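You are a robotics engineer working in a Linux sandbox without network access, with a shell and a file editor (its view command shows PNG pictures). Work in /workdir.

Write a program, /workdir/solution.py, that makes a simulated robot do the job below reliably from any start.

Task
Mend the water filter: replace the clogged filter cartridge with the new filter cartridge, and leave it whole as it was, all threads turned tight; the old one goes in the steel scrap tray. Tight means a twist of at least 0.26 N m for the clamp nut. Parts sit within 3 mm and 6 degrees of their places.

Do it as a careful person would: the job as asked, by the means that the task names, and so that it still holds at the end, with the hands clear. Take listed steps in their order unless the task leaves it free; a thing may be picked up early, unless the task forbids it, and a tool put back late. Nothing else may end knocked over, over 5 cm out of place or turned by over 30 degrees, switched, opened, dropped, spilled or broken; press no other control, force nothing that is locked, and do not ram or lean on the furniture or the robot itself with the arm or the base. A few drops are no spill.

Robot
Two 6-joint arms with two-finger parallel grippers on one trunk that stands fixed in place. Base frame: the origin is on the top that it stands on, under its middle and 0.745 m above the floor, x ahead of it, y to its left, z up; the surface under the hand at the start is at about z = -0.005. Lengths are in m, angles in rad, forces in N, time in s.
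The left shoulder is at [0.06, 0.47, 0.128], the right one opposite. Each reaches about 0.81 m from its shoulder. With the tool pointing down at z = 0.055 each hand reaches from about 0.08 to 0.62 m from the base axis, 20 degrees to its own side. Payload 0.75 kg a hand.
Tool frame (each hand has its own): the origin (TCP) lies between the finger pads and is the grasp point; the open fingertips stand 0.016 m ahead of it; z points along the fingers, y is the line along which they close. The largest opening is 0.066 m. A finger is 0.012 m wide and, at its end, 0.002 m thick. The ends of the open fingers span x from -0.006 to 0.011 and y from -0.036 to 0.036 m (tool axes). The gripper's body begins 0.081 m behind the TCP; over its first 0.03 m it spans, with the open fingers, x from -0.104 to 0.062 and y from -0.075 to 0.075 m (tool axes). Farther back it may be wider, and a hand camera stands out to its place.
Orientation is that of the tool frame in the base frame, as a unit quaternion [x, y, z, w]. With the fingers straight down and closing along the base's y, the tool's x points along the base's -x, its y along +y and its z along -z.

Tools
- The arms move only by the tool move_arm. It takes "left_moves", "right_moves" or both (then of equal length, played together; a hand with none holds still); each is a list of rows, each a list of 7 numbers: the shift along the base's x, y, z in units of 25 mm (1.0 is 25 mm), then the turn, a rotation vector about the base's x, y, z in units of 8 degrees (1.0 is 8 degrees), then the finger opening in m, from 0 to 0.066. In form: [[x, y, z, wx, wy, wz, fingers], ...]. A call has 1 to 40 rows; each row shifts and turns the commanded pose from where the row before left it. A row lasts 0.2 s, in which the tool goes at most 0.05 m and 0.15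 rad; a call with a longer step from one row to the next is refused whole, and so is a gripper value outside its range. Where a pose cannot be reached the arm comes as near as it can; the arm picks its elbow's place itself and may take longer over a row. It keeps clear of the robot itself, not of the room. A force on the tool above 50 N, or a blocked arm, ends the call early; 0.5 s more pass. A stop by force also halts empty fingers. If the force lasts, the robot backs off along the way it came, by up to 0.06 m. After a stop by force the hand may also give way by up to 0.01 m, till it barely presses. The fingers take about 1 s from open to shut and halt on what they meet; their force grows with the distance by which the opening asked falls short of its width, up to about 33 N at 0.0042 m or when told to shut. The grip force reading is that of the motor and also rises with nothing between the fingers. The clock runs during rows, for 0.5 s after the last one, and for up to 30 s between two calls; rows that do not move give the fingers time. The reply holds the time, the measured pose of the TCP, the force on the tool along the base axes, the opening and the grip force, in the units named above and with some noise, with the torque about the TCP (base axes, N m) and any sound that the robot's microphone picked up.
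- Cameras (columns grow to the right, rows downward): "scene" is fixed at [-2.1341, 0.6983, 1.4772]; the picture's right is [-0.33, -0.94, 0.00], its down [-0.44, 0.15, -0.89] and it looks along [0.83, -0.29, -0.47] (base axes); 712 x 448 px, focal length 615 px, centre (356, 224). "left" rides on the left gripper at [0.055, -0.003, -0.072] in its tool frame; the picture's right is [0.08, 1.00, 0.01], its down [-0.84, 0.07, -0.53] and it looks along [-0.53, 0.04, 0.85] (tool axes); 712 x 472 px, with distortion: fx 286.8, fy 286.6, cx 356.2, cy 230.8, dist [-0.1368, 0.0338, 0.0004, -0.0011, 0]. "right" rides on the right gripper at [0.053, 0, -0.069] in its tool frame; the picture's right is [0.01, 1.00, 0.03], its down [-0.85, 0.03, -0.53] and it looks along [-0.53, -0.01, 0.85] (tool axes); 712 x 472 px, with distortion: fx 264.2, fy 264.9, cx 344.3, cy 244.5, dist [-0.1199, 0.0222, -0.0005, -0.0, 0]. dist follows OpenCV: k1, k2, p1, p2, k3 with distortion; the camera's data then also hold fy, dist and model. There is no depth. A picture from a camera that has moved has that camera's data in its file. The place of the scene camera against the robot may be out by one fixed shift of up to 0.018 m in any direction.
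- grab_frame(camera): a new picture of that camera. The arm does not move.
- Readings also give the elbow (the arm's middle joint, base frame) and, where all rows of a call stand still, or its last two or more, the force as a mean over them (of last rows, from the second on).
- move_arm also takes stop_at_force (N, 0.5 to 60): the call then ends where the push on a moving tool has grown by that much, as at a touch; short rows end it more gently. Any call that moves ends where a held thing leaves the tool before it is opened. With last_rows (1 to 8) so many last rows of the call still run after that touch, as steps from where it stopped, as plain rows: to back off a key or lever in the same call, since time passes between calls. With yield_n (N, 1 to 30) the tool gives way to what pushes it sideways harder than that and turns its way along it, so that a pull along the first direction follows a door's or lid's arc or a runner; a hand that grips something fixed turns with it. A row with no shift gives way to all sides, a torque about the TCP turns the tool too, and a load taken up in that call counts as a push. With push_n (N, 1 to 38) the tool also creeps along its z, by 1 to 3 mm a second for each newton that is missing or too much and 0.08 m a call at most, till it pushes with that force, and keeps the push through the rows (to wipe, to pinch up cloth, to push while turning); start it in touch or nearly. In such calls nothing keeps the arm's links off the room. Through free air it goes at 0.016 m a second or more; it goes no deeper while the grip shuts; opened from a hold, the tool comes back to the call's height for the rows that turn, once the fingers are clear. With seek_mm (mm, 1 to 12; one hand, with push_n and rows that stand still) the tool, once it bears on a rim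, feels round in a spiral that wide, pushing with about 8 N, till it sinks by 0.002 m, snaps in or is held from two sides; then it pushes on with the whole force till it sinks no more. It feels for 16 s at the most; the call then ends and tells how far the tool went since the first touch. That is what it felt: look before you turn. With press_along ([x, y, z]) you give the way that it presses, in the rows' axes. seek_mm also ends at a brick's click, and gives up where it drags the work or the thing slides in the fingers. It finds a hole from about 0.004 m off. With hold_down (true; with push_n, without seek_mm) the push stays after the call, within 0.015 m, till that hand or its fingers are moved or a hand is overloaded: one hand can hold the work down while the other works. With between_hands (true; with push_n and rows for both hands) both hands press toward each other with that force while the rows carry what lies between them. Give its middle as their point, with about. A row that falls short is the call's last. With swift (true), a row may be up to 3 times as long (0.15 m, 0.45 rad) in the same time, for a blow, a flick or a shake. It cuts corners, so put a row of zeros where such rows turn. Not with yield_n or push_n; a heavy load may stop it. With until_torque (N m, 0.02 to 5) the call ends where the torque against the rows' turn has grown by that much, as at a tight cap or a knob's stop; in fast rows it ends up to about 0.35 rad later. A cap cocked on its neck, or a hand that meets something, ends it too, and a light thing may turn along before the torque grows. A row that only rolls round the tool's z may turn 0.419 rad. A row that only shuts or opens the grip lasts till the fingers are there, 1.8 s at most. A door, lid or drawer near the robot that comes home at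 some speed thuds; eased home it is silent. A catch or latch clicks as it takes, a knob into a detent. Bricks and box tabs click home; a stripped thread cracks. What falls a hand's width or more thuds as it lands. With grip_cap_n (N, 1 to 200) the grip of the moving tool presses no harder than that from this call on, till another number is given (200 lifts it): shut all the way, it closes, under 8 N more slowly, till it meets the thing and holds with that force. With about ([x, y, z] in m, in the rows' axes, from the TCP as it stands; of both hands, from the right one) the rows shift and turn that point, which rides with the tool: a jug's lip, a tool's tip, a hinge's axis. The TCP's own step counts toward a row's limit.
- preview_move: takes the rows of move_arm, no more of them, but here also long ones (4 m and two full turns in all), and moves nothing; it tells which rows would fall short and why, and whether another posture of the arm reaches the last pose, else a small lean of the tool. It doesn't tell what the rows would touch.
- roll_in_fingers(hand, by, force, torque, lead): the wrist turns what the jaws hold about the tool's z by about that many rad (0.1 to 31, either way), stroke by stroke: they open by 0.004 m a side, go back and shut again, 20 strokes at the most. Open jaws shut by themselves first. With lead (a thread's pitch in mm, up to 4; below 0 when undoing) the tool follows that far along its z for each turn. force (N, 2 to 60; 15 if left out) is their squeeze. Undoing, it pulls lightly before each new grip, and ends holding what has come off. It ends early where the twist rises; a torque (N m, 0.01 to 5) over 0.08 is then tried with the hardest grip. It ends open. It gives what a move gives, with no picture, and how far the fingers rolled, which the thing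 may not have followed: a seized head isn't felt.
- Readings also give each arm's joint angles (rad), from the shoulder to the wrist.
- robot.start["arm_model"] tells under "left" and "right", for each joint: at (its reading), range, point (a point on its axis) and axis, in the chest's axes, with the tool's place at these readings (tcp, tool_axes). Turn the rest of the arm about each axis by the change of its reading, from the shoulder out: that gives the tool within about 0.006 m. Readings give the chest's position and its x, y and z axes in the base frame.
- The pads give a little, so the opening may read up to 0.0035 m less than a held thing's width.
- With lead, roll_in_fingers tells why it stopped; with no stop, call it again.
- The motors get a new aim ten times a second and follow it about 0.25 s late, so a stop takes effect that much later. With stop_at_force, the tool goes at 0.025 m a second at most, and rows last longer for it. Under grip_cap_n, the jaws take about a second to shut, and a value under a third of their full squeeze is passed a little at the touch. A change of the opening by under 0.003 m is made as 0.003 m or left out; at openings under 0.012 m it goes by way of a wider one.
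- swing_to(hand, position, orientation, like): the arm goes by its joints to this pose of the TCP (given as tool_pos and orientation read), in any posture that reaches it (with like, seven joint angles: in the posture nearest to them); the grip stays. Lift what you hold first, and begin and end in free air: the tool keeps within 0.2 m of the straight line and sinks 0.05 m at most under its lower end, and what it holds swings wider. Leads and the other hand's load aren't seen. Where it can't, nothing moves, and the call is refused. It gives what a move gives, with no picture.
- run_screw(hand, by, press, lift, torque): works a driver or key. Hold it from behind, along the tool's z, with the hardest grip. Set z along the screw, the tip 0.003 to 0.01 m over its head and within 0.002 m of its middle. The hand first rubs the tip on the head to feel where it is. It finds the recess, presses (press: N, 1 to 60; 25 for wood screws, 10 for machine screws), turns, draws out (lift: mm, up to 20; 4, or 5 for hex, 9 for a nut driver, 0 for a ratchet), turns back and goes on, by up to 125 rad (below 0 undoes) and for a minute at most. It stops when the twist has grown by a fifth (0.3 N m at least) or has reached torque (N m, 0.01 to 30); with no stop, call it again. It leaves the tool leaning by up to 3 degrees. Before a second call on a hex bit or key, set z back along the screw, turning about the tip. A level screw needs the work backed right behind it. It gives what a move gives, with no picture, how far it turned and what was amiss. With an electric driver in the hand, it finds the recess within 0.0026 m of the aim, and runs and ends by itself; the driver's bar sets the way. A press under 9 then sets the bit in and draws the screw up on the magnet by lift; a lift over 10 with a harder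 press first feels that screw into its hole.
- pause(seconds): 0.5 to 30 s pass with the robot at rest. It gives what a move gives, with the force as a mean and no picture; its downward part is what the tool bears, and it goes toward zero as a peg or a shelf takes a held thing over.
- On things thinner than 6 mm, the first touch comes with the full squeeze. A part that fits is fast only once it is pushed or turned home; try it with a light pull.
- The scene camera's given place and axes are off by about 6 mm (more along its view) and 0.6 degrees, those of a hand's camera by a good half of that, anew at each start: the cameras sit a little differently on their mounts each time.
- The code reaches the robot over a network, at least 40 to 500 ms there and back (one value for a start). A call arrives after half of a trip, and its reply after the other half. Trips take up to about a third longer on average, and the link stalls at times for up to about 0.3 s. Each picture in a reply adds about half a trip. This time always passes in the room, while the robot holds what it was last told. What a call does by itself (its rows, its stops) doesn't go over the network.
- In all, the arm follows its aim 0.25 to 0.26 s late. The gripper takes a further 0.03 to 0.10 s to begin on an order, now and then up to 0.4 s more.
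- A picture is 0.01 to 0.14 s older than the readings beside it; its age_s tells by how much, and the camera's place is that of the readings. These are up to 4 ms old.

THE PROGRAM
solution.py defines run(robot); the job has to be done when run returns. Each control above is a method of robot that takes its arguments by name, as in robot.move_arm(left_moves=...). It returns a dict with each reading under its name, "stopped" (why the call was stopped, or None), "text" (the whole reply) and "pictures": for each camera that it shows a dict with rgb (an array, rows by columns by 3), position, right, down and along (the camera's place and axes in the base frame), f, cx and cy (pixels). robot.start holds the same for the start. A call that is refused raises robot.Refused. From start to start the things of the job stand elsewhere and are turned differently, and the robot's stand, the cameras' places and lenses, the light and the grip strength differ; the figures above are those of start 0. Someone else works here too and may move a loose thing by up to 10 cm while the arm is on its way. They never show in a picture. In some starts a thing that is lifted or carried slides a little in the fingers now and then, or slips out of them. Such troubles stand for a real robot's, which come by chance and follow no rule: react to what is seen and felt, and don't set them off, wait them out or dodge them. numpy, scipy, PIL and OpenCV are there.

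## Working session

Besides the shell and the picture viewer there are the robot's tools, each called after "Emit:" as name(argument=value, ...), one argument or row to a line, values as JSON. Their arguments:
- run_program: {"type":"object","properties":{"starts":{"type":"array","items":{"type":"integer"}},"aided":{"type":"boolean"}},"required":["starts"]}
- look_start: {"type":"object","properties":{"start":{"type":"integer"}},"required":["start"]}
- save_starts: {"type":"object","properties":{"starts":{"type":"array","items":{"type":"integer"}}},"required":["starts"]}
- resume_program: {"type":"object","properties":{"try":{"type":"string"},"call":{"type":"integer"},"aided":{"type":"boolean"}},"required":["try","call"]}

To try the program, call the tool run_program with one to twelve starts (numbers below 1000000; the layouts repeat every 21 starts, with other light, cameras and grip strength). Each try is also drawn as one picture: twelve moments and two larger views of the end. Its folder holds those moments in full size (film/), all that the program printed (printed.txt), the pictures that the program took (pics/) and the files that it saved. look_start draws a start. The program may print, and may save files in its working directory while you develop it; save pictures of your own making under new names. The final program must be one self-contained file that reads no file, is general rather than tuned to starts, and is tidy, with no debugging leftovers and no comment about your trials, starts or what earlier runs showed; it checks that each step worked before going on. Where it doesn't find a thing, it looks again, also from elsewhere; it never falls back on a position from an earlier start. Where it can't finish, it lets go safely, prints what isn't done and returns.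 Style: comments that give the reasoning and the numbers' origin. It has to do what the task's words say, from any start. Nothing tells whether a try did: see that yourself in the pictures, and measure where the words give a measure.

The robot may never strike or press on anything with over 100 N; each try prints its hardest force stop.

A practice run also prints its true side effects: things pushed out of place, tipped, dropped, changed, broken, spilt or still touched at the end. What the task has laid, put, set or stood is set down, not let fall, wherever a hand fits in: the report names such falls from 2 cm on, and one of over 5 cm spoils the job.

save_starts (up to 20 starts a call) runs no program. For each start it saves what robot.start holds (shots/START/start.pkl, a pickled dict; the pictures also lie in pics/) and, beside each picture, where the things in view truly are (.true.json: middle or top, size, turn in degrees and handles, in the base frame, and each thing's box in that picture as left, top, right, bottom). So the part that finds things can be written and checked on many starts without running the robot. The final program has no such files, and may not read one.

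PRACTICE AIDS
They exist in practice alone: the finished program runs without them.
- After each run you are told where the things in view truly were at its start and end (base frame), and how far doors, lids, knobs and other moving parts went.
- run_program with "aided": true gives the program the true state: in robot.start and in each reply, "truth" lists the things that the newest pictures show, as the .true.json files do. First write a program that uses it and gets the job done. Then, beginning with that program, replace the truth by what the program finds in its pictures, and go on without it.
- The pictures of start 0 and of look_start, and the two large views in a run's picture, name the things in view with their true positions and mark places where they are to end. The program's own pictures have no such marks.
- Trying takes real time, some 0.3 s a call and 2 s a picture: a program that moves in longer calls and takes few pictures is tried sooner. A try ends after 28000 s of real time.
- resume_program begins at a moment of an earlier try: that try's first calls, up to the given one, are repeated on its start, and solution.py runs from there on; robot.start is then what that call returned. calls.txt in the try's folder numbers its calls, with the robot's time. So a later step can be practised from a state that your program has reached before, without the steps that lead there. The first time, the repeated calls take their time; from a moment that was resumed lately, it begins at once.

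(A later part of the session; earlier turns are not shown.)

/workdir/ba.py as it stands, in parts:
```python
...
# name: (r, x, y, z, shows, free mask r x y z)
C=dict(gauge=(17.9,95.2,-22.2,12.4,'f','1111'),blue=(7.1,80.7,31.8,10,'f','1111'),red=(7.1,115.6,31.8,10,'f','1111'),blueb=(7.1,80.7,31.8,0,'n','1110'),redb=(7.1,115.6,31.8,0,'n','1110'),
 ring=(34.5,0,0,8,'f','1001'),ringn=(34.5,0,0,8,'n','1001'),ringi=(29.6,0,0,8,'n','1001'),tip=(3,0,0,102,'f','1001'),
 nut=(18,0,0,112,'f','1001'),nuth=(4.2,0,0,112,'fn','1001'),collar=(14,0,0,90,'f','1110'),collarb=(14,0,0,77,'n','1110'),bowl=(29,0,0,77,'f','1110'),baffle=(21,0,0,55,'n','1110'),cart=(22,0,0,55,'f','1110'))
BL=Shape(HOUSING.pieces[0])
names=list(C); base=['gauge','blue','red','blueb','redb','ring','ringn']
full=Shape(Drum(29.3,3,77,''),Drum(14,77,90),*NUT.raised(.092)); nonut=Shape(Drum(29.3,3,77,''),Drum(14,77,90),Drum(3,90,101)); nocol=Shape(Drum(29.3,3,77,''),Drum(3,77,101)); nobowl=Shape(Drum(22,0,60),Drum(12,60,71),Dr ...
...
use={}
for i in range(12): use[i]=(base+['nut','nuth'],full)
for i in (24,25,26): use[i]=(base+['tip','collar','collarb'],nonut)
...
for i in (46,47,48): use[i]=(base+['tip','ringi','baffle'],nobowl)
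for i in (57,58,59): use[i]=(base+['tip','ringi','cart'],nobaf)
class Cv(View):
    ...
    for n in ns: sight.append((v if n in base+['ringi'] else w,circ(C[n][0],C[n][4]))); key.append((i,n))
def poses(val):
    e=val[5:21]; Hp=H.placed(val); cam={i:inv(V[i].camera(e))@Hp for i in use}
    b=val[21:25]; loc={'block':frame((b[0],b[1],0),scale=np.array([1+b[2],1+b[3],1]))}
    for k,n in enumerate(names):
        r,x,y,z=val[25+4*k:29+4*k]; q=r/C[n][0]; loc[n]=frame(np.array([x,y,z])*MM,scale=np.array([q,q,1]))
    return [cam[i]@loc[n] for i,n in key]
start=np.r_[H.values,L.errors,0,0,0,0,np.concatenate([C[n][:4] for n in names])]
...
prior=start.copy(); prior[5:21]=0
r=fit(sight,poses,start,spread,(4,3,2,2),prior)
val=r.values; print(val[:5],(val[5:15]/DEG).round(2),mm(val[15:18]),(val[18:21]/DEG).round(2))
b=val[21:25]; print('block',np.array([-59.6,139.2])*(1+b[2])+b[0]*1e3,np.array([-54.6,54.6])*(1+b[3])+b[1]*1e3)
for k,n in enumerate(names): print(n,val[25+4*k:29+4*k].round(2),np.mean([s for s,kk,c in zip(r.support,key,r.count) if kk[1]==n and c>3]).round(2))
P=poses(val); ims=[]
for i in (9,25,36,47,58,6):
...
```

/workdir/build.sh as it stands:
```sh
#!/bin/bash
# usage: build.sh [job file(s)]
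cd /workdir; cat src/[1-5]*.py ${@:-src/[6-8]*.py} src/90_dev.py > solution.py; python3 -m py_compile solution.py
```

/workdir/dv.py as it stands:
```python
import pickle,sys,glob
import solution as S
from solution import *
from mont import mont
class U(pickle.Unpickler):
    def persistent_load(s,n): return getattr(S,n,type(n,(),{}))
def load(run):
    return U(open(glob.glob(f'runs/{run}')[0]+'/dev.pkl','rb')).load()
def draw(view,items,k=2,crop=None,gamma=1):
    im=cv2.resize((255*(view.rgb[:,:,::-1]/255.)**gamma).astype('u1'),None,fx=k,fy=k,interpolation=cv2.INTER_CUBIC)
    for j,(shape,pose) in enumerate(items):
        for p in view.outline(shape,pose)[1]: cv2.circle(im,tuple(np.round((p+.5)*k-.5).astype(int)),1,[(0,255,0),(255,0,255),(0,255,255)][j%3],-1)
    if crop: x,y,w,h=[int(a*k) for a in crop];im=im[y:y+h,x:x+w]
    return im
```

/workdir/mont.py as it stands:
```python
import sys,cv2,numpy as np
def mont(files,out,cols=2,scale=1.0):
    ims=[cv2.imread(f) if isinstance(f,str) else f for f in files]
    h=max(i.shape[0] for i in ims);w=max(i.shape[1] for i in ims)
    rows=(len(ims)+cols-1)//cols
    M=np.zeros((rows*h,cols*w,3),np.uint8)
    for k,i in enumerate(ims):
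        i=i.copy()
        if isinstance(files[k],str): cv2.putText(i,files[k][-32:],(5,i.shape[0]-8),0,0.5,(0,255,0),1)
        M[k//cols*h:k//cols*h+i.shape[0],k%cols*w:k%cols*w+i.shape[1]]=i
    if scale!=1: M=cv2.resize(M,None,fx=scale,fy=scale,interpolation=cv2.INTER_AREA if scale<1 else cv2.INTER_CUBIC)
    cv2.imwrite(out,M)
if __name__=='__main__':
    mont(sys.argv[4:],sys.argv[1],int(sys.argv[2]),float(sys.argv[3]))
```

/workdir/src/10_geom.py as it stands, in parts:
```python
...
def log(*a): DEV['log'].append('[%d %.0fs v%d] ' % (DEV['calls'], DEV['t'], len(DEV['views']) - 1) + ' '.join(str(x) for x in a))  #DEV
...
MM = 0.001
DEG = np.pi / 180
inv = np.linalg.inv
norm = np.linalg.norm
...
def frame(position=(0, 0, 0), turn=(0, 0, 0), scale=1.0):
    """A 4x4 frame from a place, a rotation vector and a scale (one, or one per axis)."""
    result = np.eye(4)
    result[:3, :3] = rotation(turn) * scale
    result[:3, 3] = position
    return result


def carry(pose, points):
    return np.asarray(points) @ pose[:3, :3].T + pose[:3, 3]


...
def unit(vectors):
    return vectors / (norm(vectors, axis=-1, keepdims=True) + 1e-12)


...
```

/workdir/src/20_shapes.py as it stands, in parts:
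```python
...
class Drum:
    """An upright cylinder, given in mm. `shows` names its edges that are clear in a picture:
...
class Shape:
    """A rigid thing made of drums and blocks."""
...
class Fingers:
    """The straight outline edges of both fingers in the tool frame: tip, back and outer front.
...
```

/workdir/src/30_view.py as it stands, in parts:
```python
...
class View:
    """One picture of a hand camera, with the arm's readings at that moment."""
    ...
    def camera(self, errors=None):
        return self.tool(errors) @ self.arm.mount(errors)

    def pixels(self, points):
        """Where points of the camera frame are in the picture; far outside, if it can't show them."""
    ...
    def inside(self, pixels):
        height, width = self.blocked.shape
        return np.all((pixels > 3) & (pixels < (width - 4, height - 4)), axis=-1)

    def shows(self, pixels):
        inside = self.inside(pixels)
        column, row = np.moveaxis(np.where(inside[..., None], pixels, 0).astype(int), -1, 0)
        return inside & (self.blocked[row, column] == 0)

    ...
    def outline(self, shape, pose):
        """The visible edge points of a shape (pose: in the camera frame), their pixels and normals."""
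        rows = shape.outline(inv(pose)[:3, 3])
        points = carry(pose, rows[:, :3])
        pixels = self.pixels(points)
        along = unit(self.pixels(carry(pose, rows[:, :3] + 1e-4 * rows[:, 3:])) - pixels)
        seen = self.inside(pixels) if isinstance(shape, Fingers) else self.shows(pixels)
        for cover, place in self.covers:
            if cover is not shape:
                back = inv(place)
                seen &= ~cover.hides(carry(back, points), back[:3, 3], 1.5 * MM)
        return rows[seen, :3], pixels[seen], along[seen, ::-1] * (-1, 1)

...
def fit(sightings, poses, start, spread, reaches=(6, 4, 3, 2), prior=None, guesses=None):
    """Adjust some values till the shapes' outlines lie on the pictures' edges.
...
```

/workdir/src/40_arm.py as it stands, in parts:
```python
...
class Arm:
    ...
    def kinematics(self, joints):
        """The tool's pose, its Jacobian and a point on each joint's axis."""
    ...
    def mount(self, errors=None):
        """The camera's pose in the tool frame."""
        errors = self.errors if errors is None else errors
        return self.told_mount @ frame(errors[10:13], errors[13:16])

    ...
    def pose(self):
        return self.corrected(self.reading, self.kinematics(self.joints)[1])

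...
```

View /workdir/v/a.png

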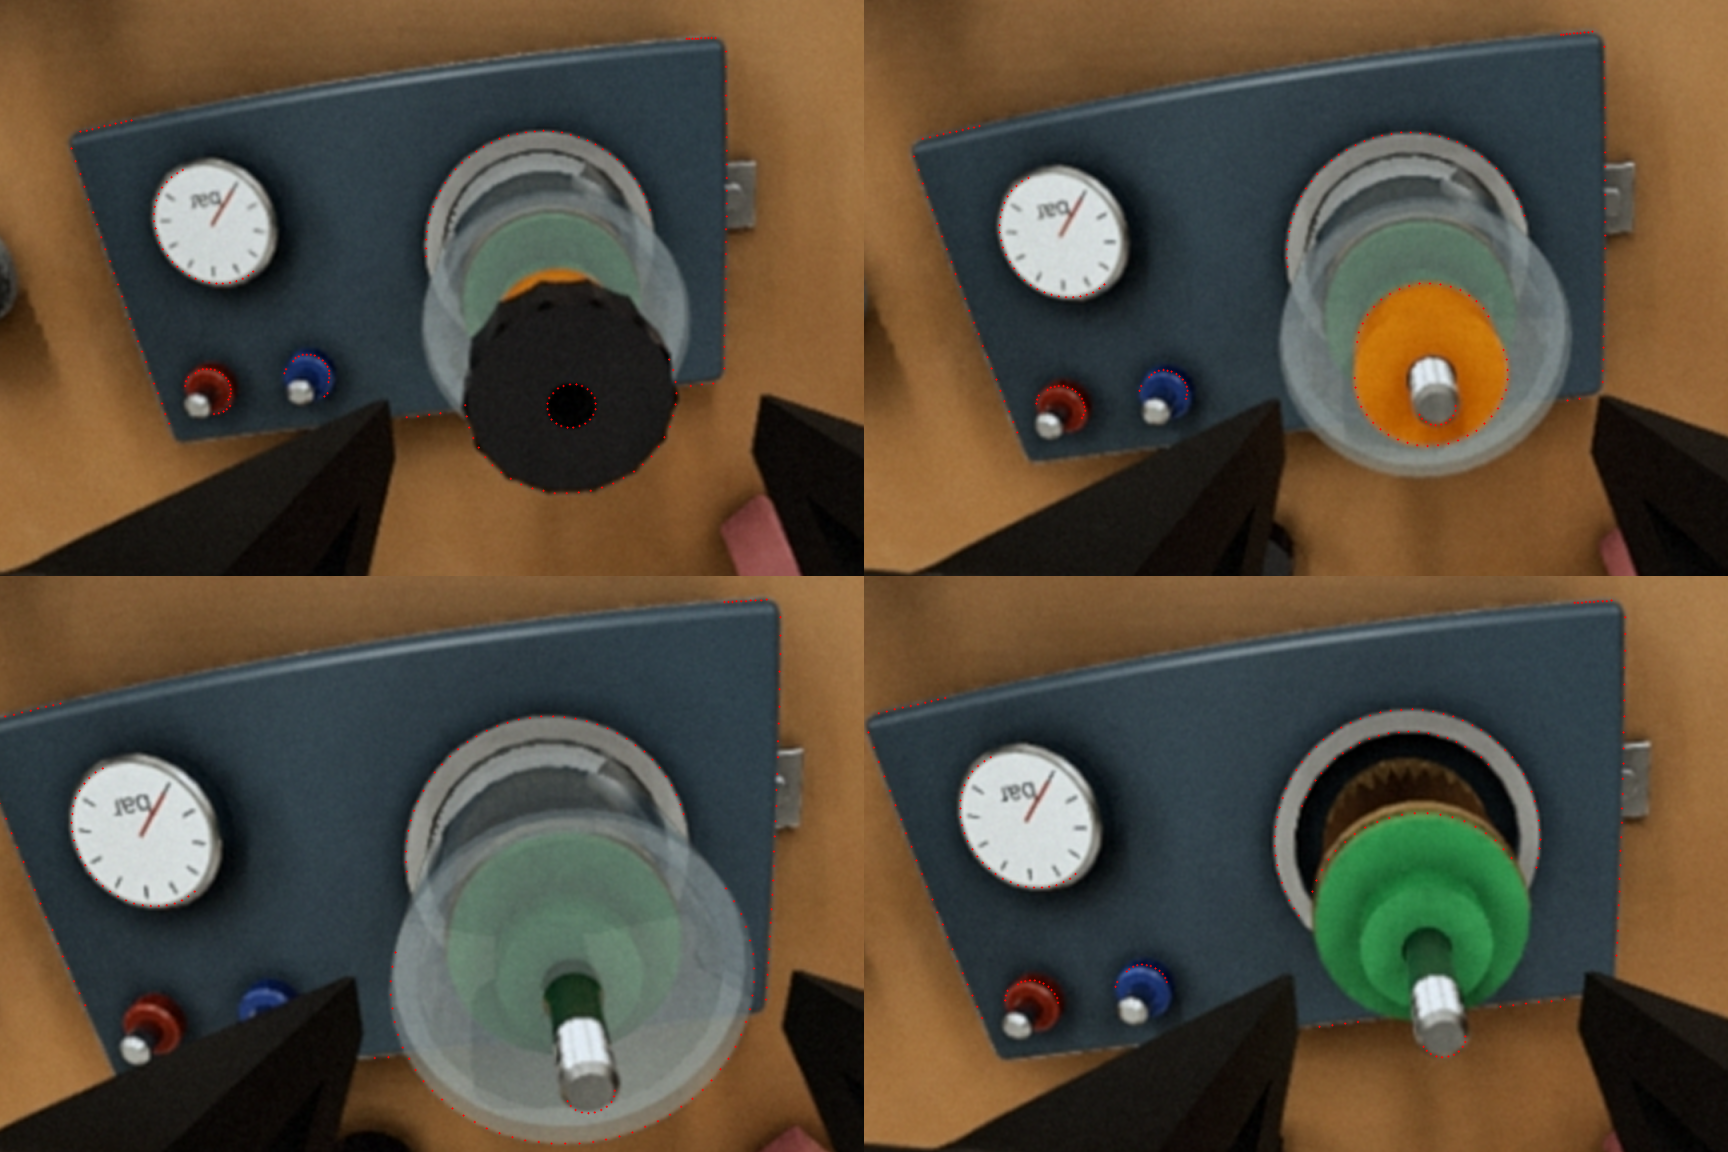

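```bash
cd /workdir && ls -l --time-style=full-iso runs/005_*/solution.py runs/005_*/log.txt | awk '{print $7,$9}' | sort; ls -l --time-style=full-iso runs/006_start2/pics/*.png | awk '{print substr($7,1,8),$9}' | sed 's/runs.*pics.//' | tr '\n' ' '; ls runs/006_start2/film; python3 - <<'EOF'
import cv2,glob
from mont import mont
fs=[f'shots/{i}/pics/000_scene.png' for i in range(20)]
import os
fs=[glob.glob(f'shots/{i}/pics/*scene.png')[0] for i in range(20)]
mont(fs,'v/a.png',5,0.45)
EOF
```

```text
04:54:32.018511342 runs/005_start3/solution.py
04:54:33.950205377 runs/005_start5/solution.py
04:54:34.334545384 runs/005_start19/solution.py
04:54:35.032862063 runs/005_start4/solution.py
04:54:53.472014024 runs/005_start2/solution.py
04:54:53.827163943 runs/005_start8/solution.py
04:55:27.434882659 runs/005_start4/log.txt
04:55:31.817276298 runs/005_start5/log.txt
04:55:33.557899334 runs/005_start3/log.txt
04:55:34.873541216 runs/005_start19/log.txt
04:55:49.064004160 runs/005_start8/log.txt
04:55:54.447431589 runs/005_start2/log.txt
00:00:00 000_left.png 00:00:00 000_right.png 00:00:00 000_scene.png 00:00:00 004_left.png 00:00:00 006_left.png 00:00:00 009_left.png 00:00:00 011_left.png 00:00:00 014_left.png 00:00:00 016_left.png 00:00:00 020_left.png 00:00:00 024_left.png 00:00:00 028_left.png 00:00:00 038_left.png 00:00:00 046_left.png 00:00:00 051_left.png 00:00:00 054_left.png 00:00:00 057_left.png 00:00:00 060_left.png 00:00:00 063_left.png 00:00:00 066_left.png 00:00:00 068_left.png 00:00:00 070_left.png 00:00:00 072_left.png 00:00:00 076_left.png 00:00:00 084_left.png 00:00:00 086_left.png 00:00:00 088_left.png 00:00:00 096_left.png 00:00:00 099_left.png 00:00:00 111_left.png 00:00:00 113_left.png 00:00:00 117_left.png 00:00:00 119_left.png 00:00:00 121_left.png 00:00:00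 124_left.png 00:00:00 132_left.png 00:00:00 134_left.png 00:00:00 136_left.png 00:00:00 145_left.png 00:00:00 151_left.png 00:00:00 155_left.png 00:00:00 157_left.png 00:00:00 164_left.png 00:00:00 167_left.png 00:00:00 169_left.png 00:00:00 172_left.png 00:00:00 179_left.png 00:00:00 181_left.png 00:00:00 183_left.png 00:00:00 188_left.png 00:00:00 193_left.png 00:00:00 196_left.png 00:00:00 198_left.png 00:00:00 202_left.png 00:00:00 204_left.png 00:00:00 207_left.png 00:00:00 210_left.png 00:00:00 217_left.png 00:00:00 219_left.png 00:00:00 221_left.png 00:00:00 225_left.png 00:00:00 230_left.png 00:00:00 235_left.png 00:00:00 237_left.png 00:00:00 244_left.png 00:00:00 246_left.png 00_0s.png
01_11s.png
02_37s.png
03_48s.png
04_59s.png
05_70s.png
06_310s.png
07_406s.png
08_452s.png
09_502s.png
10_592s.png
11_654s.png
```

View /workdir/v/a.png

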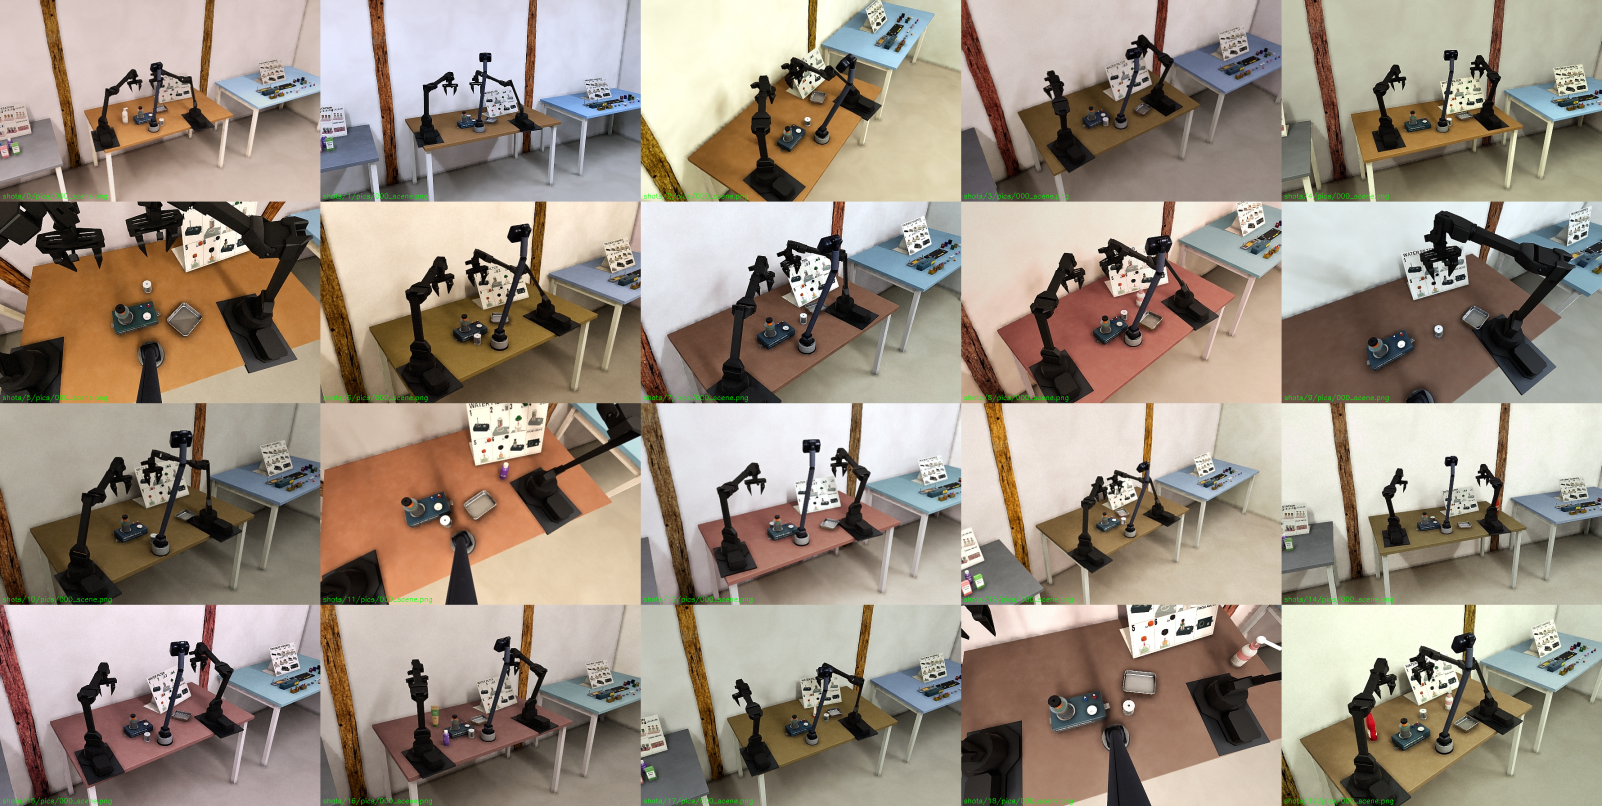

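```bash
cd /workdir && python3 - <<'EOF'
import cv2,glob,numpy as np
from mont import mont
def g(f,c,k):
    im=cv2.imread(f); x,y,w,h=c; im=(255*(im[y:y+h,x:x+w]/255.)**0.55).astype('u1'); return cv2.resize(im,None,fx=k,fy=k,interpolation=cv2.INTER_CUBIC)
mont([g('shots/5/pics/000_scene.png',(0,0,480,240),1.6),g('shots/9/pics/000_scene.png',(300,0,400,240),1.6),g('shots/12/pics/000_scene.png',(150,100,256,128),3),g('shots/6/pics/000_scene.png',(180,80,256,128),3)],'v/a.png',2)
import json
for i in range(20):
    o={}
    for f in glob.glob(f'shots/{i}/pics/*.true.json'):
        j=json.load(open(f)); j=j if isinstance(j,list) else [v for v in j.values() if isinstance(v,list)][0]
        for t in j:
            if 'centre' in t and -0.2<t['centre'][0]<0.7 and abs(t['centre'][1])<0.6: o[t['name']]=t
    print(i,'; '.join('%s %.2f %.2f%s'%(n.split()[-1] if 'cartr' not in n else 'NEW',*t['centre'][:2],'' if n.split()[-1] in('bowl','cartridge') else ' h%.2f y%d'%(t['size'][2],t['yaw'])) for n,t in o.items() if not any(k in n for k in('clogged','baffle','collar','clamp'))))
EOF
```

```text
0 NEW 0.06 -0.10; bowl 0.19 0.07; bottle 0.22 0.22 h0.16 y11; tray 0.33 -0.19 h0.03 y95
1 NEW 0.31 0.01; bowl 0.15 0.10; tray 0.17 -0.18 h0.03 y138; leaflet 0.43 -0.39 h0.25 y-75
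2 NEW 0.16 -0.04; bowl 0.15 0.18; refill 0.30 0.30 h0.11 y-131; tray 0.28 -0.31 h0.03 y-68
3 NEW 0.09 0.09; bowl 0.17 0.17; leaflet 0.38 -0.39 h0.28 y-90
4 NEW 0.06 -0.09; bowl 0.10 0.23; leaflet 0.37 -0.36 h0.28 y-85; tray 0.14 -0.27 h0.03 y-86
5 NEW 0.32 -0.05; bowl 0.17 0.07; tray 0.11 -0.18 h0.03 y-56
6 NEW 0.10 0.09; bowl 0.21 0.11; tray 0.23 -0.20 h0.03 y-131
7 NEW 0.18 -0.17; bowl 0.21 0.10; tray 0.22 -0.34 h0.03 y-110; leaflet 0.40 -0.50 h0.28 y-95
8 NEW 0.18 -0.06; bowl 0.12 0.11; pump 0.24 -0.21 h0.15 y139; tray 0.05 -0.17 h0.03 y-72; leaflet 0.44 -0.36 h0.28 y-103
9 NEW 0.23 -0.20; bowl 0.26 0.07; tray 0.22 -0.42 h0.03 y-68; leaflet 0.58 -0.37 h0.25 y-96
10 NEW 0.10 -0.02; bowl 0.26 0.08; tray 0.21 -0.40 h0.03 y-80
11 NEW 0.12 0.03; bowl 0.23 0.12; leaflet 0.40 -0.47 h0.26 y-105; bottle 0.22 -0.35 h0.11 y101
12 NEW 0.25 0.12; bowl 0.16 0.12; leaflet 0.48 -0.37 h0.25 y-91; tray 0.12 -0.29 h0.03 y-50
13 NEW 0.18 -0.10; bowl 0.25 0.09; tray 0.32 -0.21 h0.03 y-19
14 NEW 0.24 0.07; bowl 0.12 0.18; leaflet 0.46 -0.28 h0.25 y-76
15 NEW 0.07 0.10; bowl 0.20 0.14; leaflet 0.50 -0.32 h0.27 y-69; tray 0.21 -0.27 h0.03 y-143
16 NEW 0.09 0.09; bowl 0.18 0.16; leaflet 0.46 -0.44 h0.25 y-84; tube 0.39 0.22 h0.17 y-128; bottle 0.09 0.29 h0.11 y-34
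17 NEW 0.22 -0.27; bowl 0.18 0.07; tube 0.31 -0.20 h0.12 y123; tray 0.27 -0.39 h0.03 y-97; leaflet 0.54 -0.39 h0.26 y-98
18 NEW 0.10 -0.08; bowl 0.14 0.16; leaflet 0.48 -0.38 h0.28 y-84
19 NEW 0.33 -0.10; bowl 0.20 0.14; liquid 0.38 0.27 h0.23 y-13; pump 0.31 -0.34 h0.15 y39; tray 0.06 -0.26 h0.03 y-86
```

View /workdir/v/a.png

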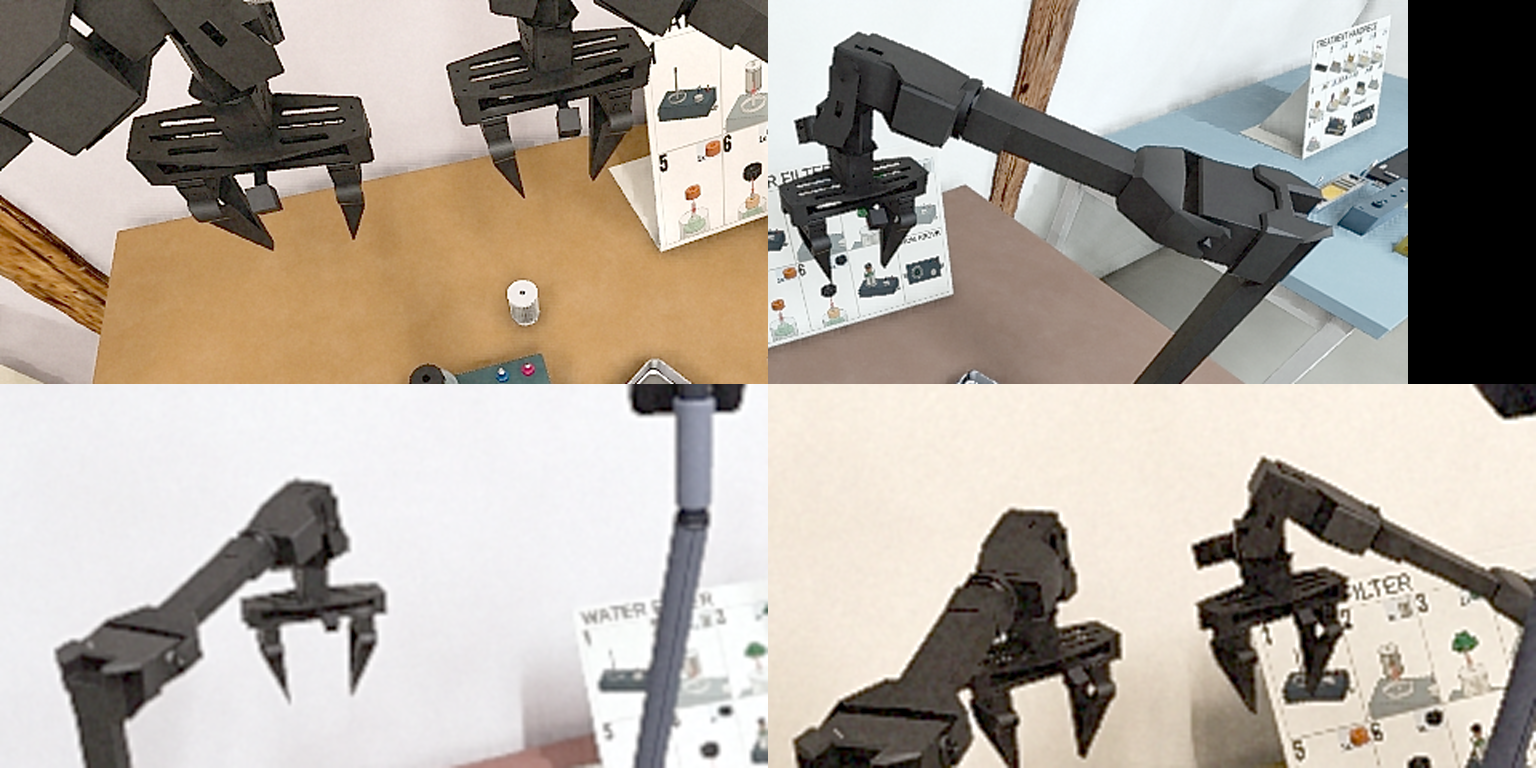

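```bash
cd /workdir && cat > tm.py <<'EOF'
import sys,dv,time
from dv import *
def table_mask(view,table):
    soft=np.log(cv2.GaussianBlur(view.rgb.astype(np.float32),(0,0),1.5)+8)
    tint=np.dstack([soft[...,0]-soft[...,1],soft[...,1]-soft[...,2],soft.mean(2)])
    x,y=np.meshgrid(np.arange(0.05,0.45,0.01),np.arange(-0.35,0.35,0.01))
    px=view.pixels(carry(inv(view.camera()),np.stack([x,y,0*x+table],-1)))
    c,r=px[view.shows(px)].astype(int).T
    s=tint[r,c]
    ref=np.median(s,0)
    for _ in range(3): ref=np.median(s[np.argsort(norm((s-ref)[:,:2],axis=1))[:len(s)//2]],0)
    d=tint-ref
    al=unit(ref[:2]); a=d[...,:2]@al; b=d[...,:2]@(al[::-1]*(1,-1))
    g=np.sqrt((cv2.Sobel(soft,-1,1,0,scale=1/8)**2+cv2.Sobel(soft,-1,0,1,scale=1/8)**2).max(2))
    sat=norm(ref[:2])
    ok=(np.abs(b)<0.08)&(a>-0.35*sat)&(a<0.5*sat)&(d[...,2]<0.5)&(g<0.035)&(view.blocked==0)
    ok=cv2.erode(ok.astype('u1'),np.ones((3,3)))
    n,lab,st,_=cv2.connectedComponentsWithStats(ok,connectivity=4)
    big=st[:,4]>1500; big[0]=False
    return big[lab],ok,ref
if __name__=='__main__':
    ims=[]
    for run,idx in [a.split(':') for a in sys.argv[1:]]:
        d=load(run); H=d['state']['H']
        for i in idx.split(','):
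            v=d['views'][int(i)]; m,ok,ref=table_mask(v,H.table); print(ref)
            im=draw(v,[],1,None,0.7).copy(); im[m]=im[m]*0.6+np.array([100,100,0]); im[(ok>0)&~m]=(255,0,255); ims.append(im)
    mont(ims,'v/a.png',3,0.75)
EOF
python3 tm.py 005_start8:0,3,7 005_start19:0,6,9 005_start2:6,10,1 005_start4:1,8 005_start3:2
```

```text
[0.4525 0.0807 4.9045]
[0.4518 0.0842 4.939 ]
[0.3797 0.1487 4.8091]
[0.2119 0.3072 4.9407]
[0.1884 0.3561 4.7995]
[0.1891 0.3566 4.8165]
[0.3363 0.5226 4.7245]
[0.3259 0.503  4.7251]
[0.2965 0.4391 4.6762]
[0.3174 0.486  4.5347]
[0.3307 0.3757 4.5849]
[0.1761 0.5082 4.5303]
```

View /workdir/v/a.png

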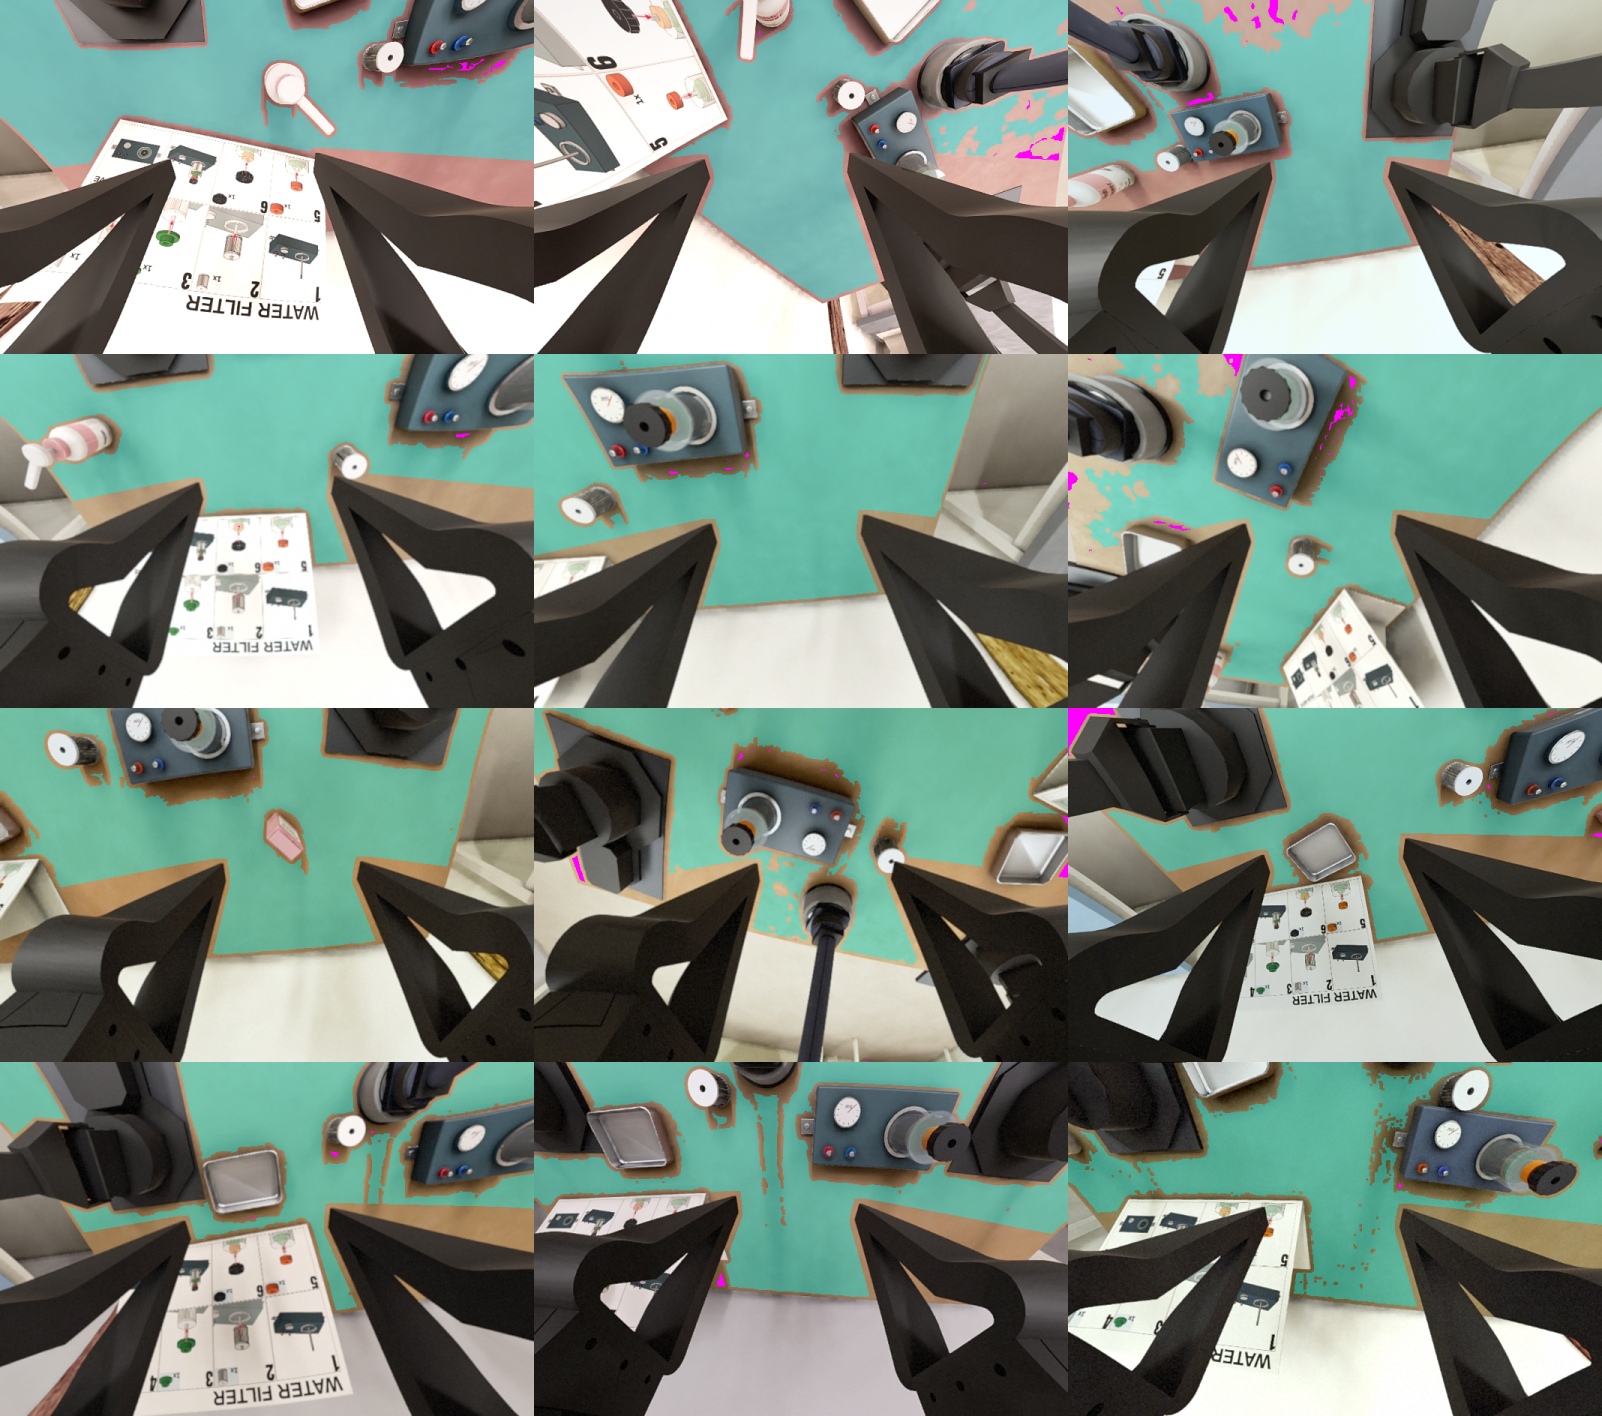

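```bash
cd /workdir && df -h . | tail -1 && cat > pg.py <<'EOF'
import sys,dv
from dv import *
d=load('006_start2'); V=d['views']; H=d['state']['H']; L=d['state']['L']
val=pickle.load(open('ba.pkl','rb')); H.values=val[:5]; L.errors=val[5:21]
def circ(r,shows='fn'): return Shape(Drum(r,0,0,shows,solid=False))
ROD=Shape(Drum(4,0,102))
def go(idx,C):
    names=list(C); sight=[];key=[]
    for i in idx:
        V[i].covers=[(ROD,inv(V[i].camera())@H.pose)]
        for n in names: sight.append((V[i],circ(C[n][0],C[n][2]))); key.append((i,n))
    def poses(v):
        return [inv(V[i].camera())@H.pose@frame(np.array([v[0],v[1],v[3+2*names.index(n)]])*MM,scale=np.array([v[2+2*names.index(n)]/C[n][0]]*2+[1])) for i,n in key]
    r=fit(sight,poses,np.r_[0,0,np.concatenate([C[n][:2] for n in names])],np.r_[1,1,np.concatenate([[2 if c=='1' else 1e-4 for c in C[n][3]] for n in names])],(4,3,2,2))
    print(r.values[:2],[(n,r.values[2+2*k:4+2*k].round(2).tolist(),r.support[k::len(names)].mean().round(2).item()) for k,n in enumerate(names)])
    i=idx[-1]; return draw(V[i],[(s[1],p) for s,p,k in zip(sight,poses(r.values),key) if k[0]==i],3,(290,130,200,200))
ims=[go([47,48,49],dict(disc=(21,60,'f','11'),discb=(21,55,'n','10'),hub=(12,71,'fn','10'),hubb=(12,60,'n','01'))),
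go([58,59,60],dict(cap=(22,55,'f','10'),capb=(22,52,'n','01'),foot=(22,0,'n','10'))),
go([36,37,38],dict(top=(29,77,'fn','10'),lid=(29,72,'n','01'))),
go([9,10,11,12],dict(top=(18.4,112.3,'f','11'),b=(18.4,99.3,'n','11'),h=(4.2,112.3,'fn','11')))]
mont(ims,'v/a.png',2)
print(L.limits/DEG, L.shoulder)
EOF
python3 pg.py
```

```text
/dev/vda        252G  2.9G   79G   4% /
[-0.0648  0.2523] [('disc', [21.46, 59.37], 0.98), ('discb', [21.15, 55.0], 0.97), ('hub', [12.13, 71.0], 0.86), ('hubb', [12.0, 60.25], 0.68)]
[-0.0852  0.1487] [('cap', [22.32, 55.0], 0.86), ('capb', [22.0, 49.38], 0.89), ('foot', [22.18, -0.0], 0.92)]
[-0.0482  0.2497] [('top', [29.36, 77.0], 0.97), ('lid', [29.0, 70.44], 0.86)]
[-0.0148 -0.3456] [('top', [18.33, 112.82], 0.93), ('b', [18.32, 100.42], 0.83), ('h', [4.24, 113.45], 1.0)]
[[-175.0002  175.0002]
 [-103.9999   70.    ]
 [   2.0002  178.0002]
 [-175.0002  175.0002]
 [-105.0002  125.9997]
 [-175.0002  175.0002]] [0.0599 0.4699 0.128 ]
```

View /workdir/v/a.png

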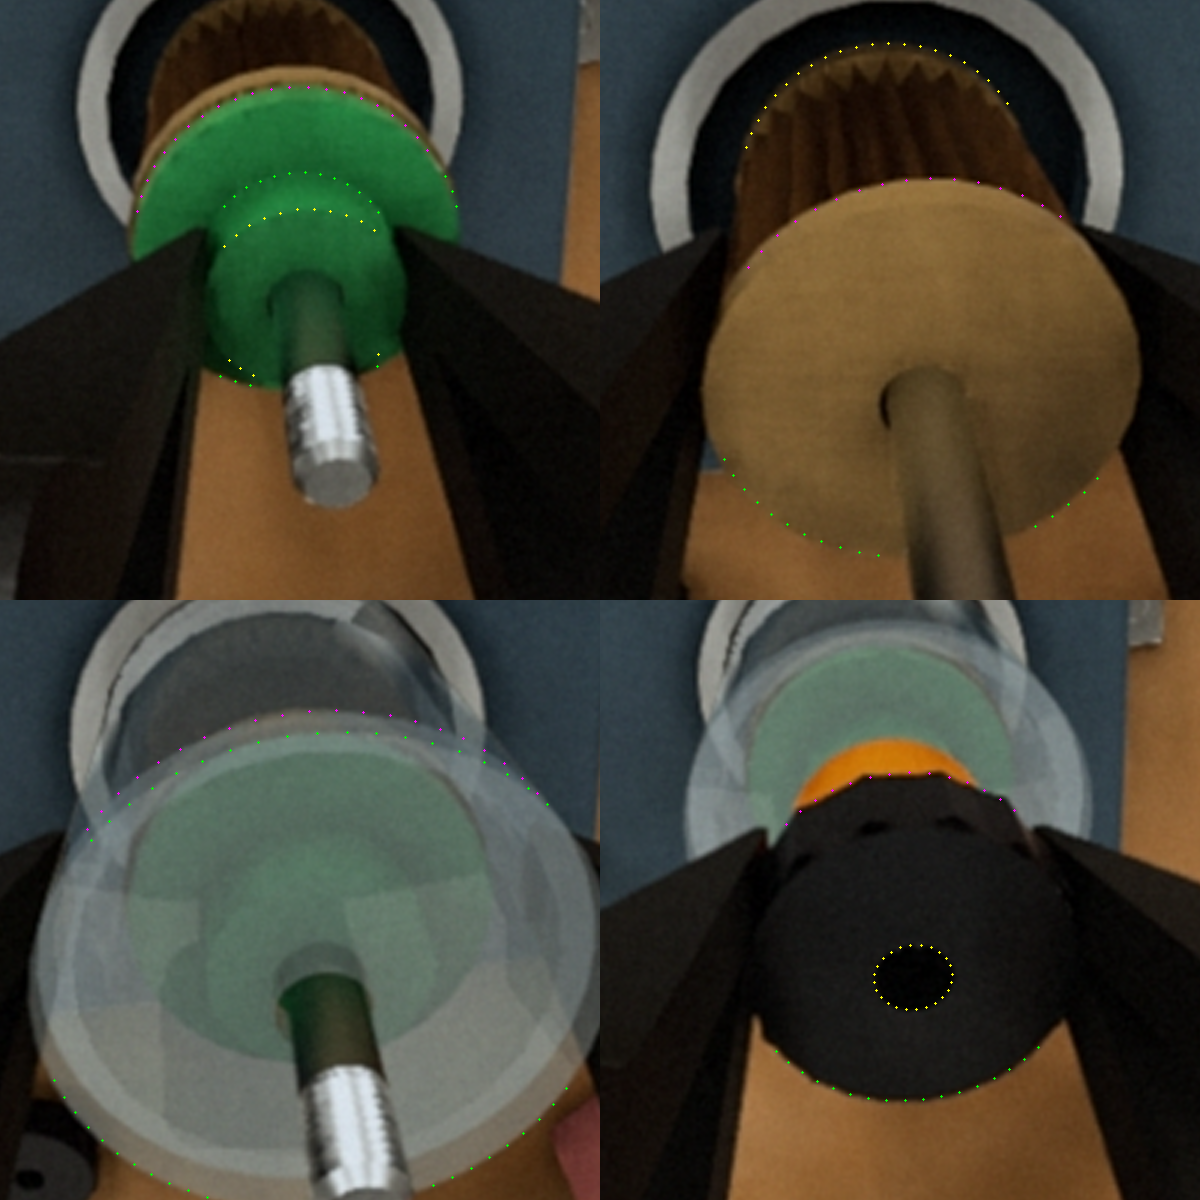

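```bash
cd /workdir && python3 - <<'EOF'
import re
p='src/30_view.py'; s=open(p).read()
s=s.replace("""        seen = self.inside(pixels) if isinstance(shape, Fingers) else self.shows(pixels)
""","""        # The camera looks out from between the pads' planes, so the fingers hide nothing in there.
        between = np.abs(carry(self.arm.mount(), points)[:, 1]) < self.opening / 2 + 3 * MM
        seen = np.where(between | isinstance(shape, Fingers), self.inside(pixels), self.shows(pixels))
""")
open(p,'w').write(s)
s=open('ba.py').read()
s=s.replace("collar=(14,0,0,90,'f','1110'),collarb=(14,0,0,77,'n','1110'),bowl=(29,0,0,77,'f','1110'),baffle=(21,0,0,55,'n','1110'),cart=(22,0,0,55,'f','1110'))","collar=(14,0,0,90,'f','0110'),collarb=(14,0,0,77,'n','0110'),bowl=(29,0,0,77,'fn','0110'),baffle=(21,0,0,60,'f','0111'),cart=(22,0,0,55,'f','0110'),cartb=(22,0,0,49,'n','0001'),nutb=(18.2,0,0,99.5,'n','1001'))")
s=s.replace("['nut','nuth']","['nut','nuth','nutb']").replace("'ringi','cart']","'ringi','cart','cartb']").replace("base=['gauge','blue','red','blueb','redb','ring','ringn']","base=['gauge','blue','red','ring','ringn']").replace("blueb=(7.1,80.7,31.8,0,'n','1110'),redb=(7.1,115.6,31.8,0,'n','1110'),","")
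s=s.replace("blue=(7.1,80.7,31.8,10,","blue=(8,80.2,32,8,").replace("red=(7.1,115.6,31.8,10,","red=(8,115.6,32,8,").replace("0,0,8,'","0,0,6.3,'")
s=s.replace("frame((b[0],b[1],0),","frame((b[0],b[1],val[-1]),").replace("for n in names])]\nstart[4]","for n in names]),0]\nstart[4]").replace("for n in names])]\nprior","for n in names]),.002]\nprior")
s=s.replace("    return [cam[i]@loc[n] for i,n in key]","    return [cam[i]@loc[n] for i,n in key]+[inv(L.mount(e))]*len(FI)")
s=s.replace("def poses(val):","FI=[0,1,2,3,9,23,24,34,46,56]; sight+=[(V[i],Fingers(V[i].opening)) for i in FI]\ndef poses(val):")
s=s.replace("P=poses(val)","print('blockz',val[-1],r.support[-len(FI):]);P=poses(val)").replace("(4,3,2,2),prior","(4,3,3,2,2,2),prior")
s=s.replace("FI=[0,1,2,3,9,23,24,34,46,56]; sight+=[(V[i],","def bare(v):\n    w=View.__new__(View); w.__dict__.update(v.__dict__); w.covers=[]; return w\nFI=[0,1,2,3,9,23,24,34,46,56]; sight+=[(bare(V[i]),")
open('ba.py','w').write(s)
EOF
./build.sh expc.py exp2.py; python3 ba.py 006_start2 0.984; python3 pg.py | head -4
```

```text
[ 0.1436  0.1816  0.042  -1.4533  0.984 ] [-0.49 -0.4   0.33  1.34  1.74  2.21  0.39 -0.28  0.42 -0.12] [-1.9  0.8 -8.9] [0.08 0.2  0.15]
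block [-59.683  139.4365] [-54.6     55.2411]
gauge [ 17.57  95.33 -21.84  12.01] 0.98
blue [ 8.07 79.98 32.09  7.73] 0.91
red [  8.36 115.25  32.2    6.87] 0.98
ring [34.63 -0.    0.    6.88] 1.0
ringn [34.53 -0.    0.    5.88] 1.0
ringi [29.27 -0.    0.    6.09] 1.0
tip [  3.24   0.    -0.   101.87] 0.83
nut [ 18.35   0.    -0.   111.55] 0.92
nuth [  4.18  -0.    -0.   112.28] 0.99
collar [14.   -0.06 -0.05 90.  ] 1.0
collarb [14.   -0.1   0.13 77.  ] 1.0
bowl [29.   -0.15 -0.09 77.  ] 0.94
baffle [21.   -0.13 -0.   59.96] 0.87
cart [22.   -0.11  0.04 55.  ] 0.9
cartb [22.   -0.    0.   49.77] 1.0
nutb [18.37  0.   -0.   99.51] 0.92
blockz -0.0013118594981398844 [1.     1.     1.     1.     0.9919 1.     0.9839 1.     0.9758 0.9919]
[-0.0948  0.031 ] [('disc', [21.22, 59.45], 0.94), ('discb', [20.93, 55.0], 0.98), ('hub', [11.99, 71.0], 0.85), ('hubb', [12.0, 60.65], 0.72)]
[-0.0121 -0.0508] [('cap', [21.99, 55.0], 0.76), ('capb', [22.0, 49.86], 0.89), ('foot', [21.95, -0.0], 0.94)]
[-0.0251 -0.0863] [('top', [29.0, 77.0], 0.95), ('lid', [29.0, 71.86], 0.82)]
[-0.0554 -0.2556] [('top', [18.22, 112.13], 0.85), ('b', [18.25, 99.82], 0.79), ('h', [4.22, 112.75], 1.0)]
```

```bash
cd /workdir && python3 - <<'EOF'
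import dv,numpy as np,json,glob
from dv import *
d=load('006_start2'); L=d['state']['L']
P,J,pts=L.kinematics(L.joints); print(pts, carry(inv(P),pts), norm(pts[2]-pts[1]), norm(pts[4]-pts[2]))
for i in range(20):
    for f in glob.glob(f'shots/{i}/pics/*.true.json'):
        j=json.load(open(f)); j=[v for v in j.values() if isinstance(v,list)][0]
        t=[t['size'] for t in j if 'tray' in t['name'] and 'centre' in t and 'scrap' in t['name'] and abs(t['centre'][1])<0.6]; b=[t['size'] for t in j if t['name']=='filter bowl']
        if t: print(i,t,b); break
EOF
grep -rh "fall short" runs/00[234]*/printed.txt runs/00[234]*/log.txt 2>/dev/null | cut -c1-400 | head -5
```

```text
[[0.0599 0.4699 0.08  ]
 [0.0599 0.4699 0.128 ]
 [0.0621 0.462  0.4338]
 [0.116  0.27   0.4197]
 [0.143  0.1738 0.4127]
 [0.1455 0.1742 0.308 ]] [[ 0.1059  0.2901  0.1317]
 [ 0.1047  0.2903  0.0837]
 [ 0.0946  0.2839 -0.2219]
 [ 0.0315  0.0947 -0.2071]
 [-0.0001 -0.     -0.1997]
 [ 0.     -0.     -0.095 ]] 0.3058721628393143 0.3000738909550482
0 [[0.137, 0.104, 0.032]] [[0.06, 0.06, 0.08]]
1 [[0.123, 0.113, 0.032]] [[0.055, 0.055, 0.073]]
2 [[0.125, 0.108, 0.029]] [[0.057, 0.057, 0.076]]
4 [[0.141, 0.104, 0.031]] [[0.061, 0.061, 0.08]]
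5 [[0.13, 0.113, 0.032]] [[0.055, 0.055, 0.073]]
6 [[0.122, 0.116, 0.028]] [[0.057, 0.057, 0.075]]
7 [[0.138, 0.102, 0.028]] [[0.062, 0.062, 0.082]]
8 [[0.127, 0.117, 0.031]] [[0.055, 0.055, 0.074]]
9 [[0.126, 0.105, 0.029]] [[0.054, 0.054, 0.071]]
10 [[0.131, 0.107, 0.028]] [[0.056, 0.056, 0.075]]
12 [[0.128, 0.114, 0.031]] [[0.059, 0.059, 0.078]]
13 [[0.128, 0.106, 0.029]] [[0.06, 0.06, 0.079]]
15 [[0.135, 0.103, 0.028]] [[0.055, 0.055, 0.073]]
17 [[0.123, 0.114, 0.032]] [[0.062, 0.062, 0.082]]
19 [[0.135, 0.113, 0.031]] [[0.063, 0.063, 0.083]]
{'stopped': None, 'text': 'right hand would fall short: row 1 (row 1: the arm is stretched; short by 0.075 m and 0.0 rad; no clear posture reaches the last pose from here; it does with the tool turned by [0.524, 0.0, 0.0] rad about the base axes)', 'right hand would fall short': 'row 1 (row 1: the arm is stretched; short by 0.075 m and 0.0 rad; no clear posture reaches the last pose from here; it 
```

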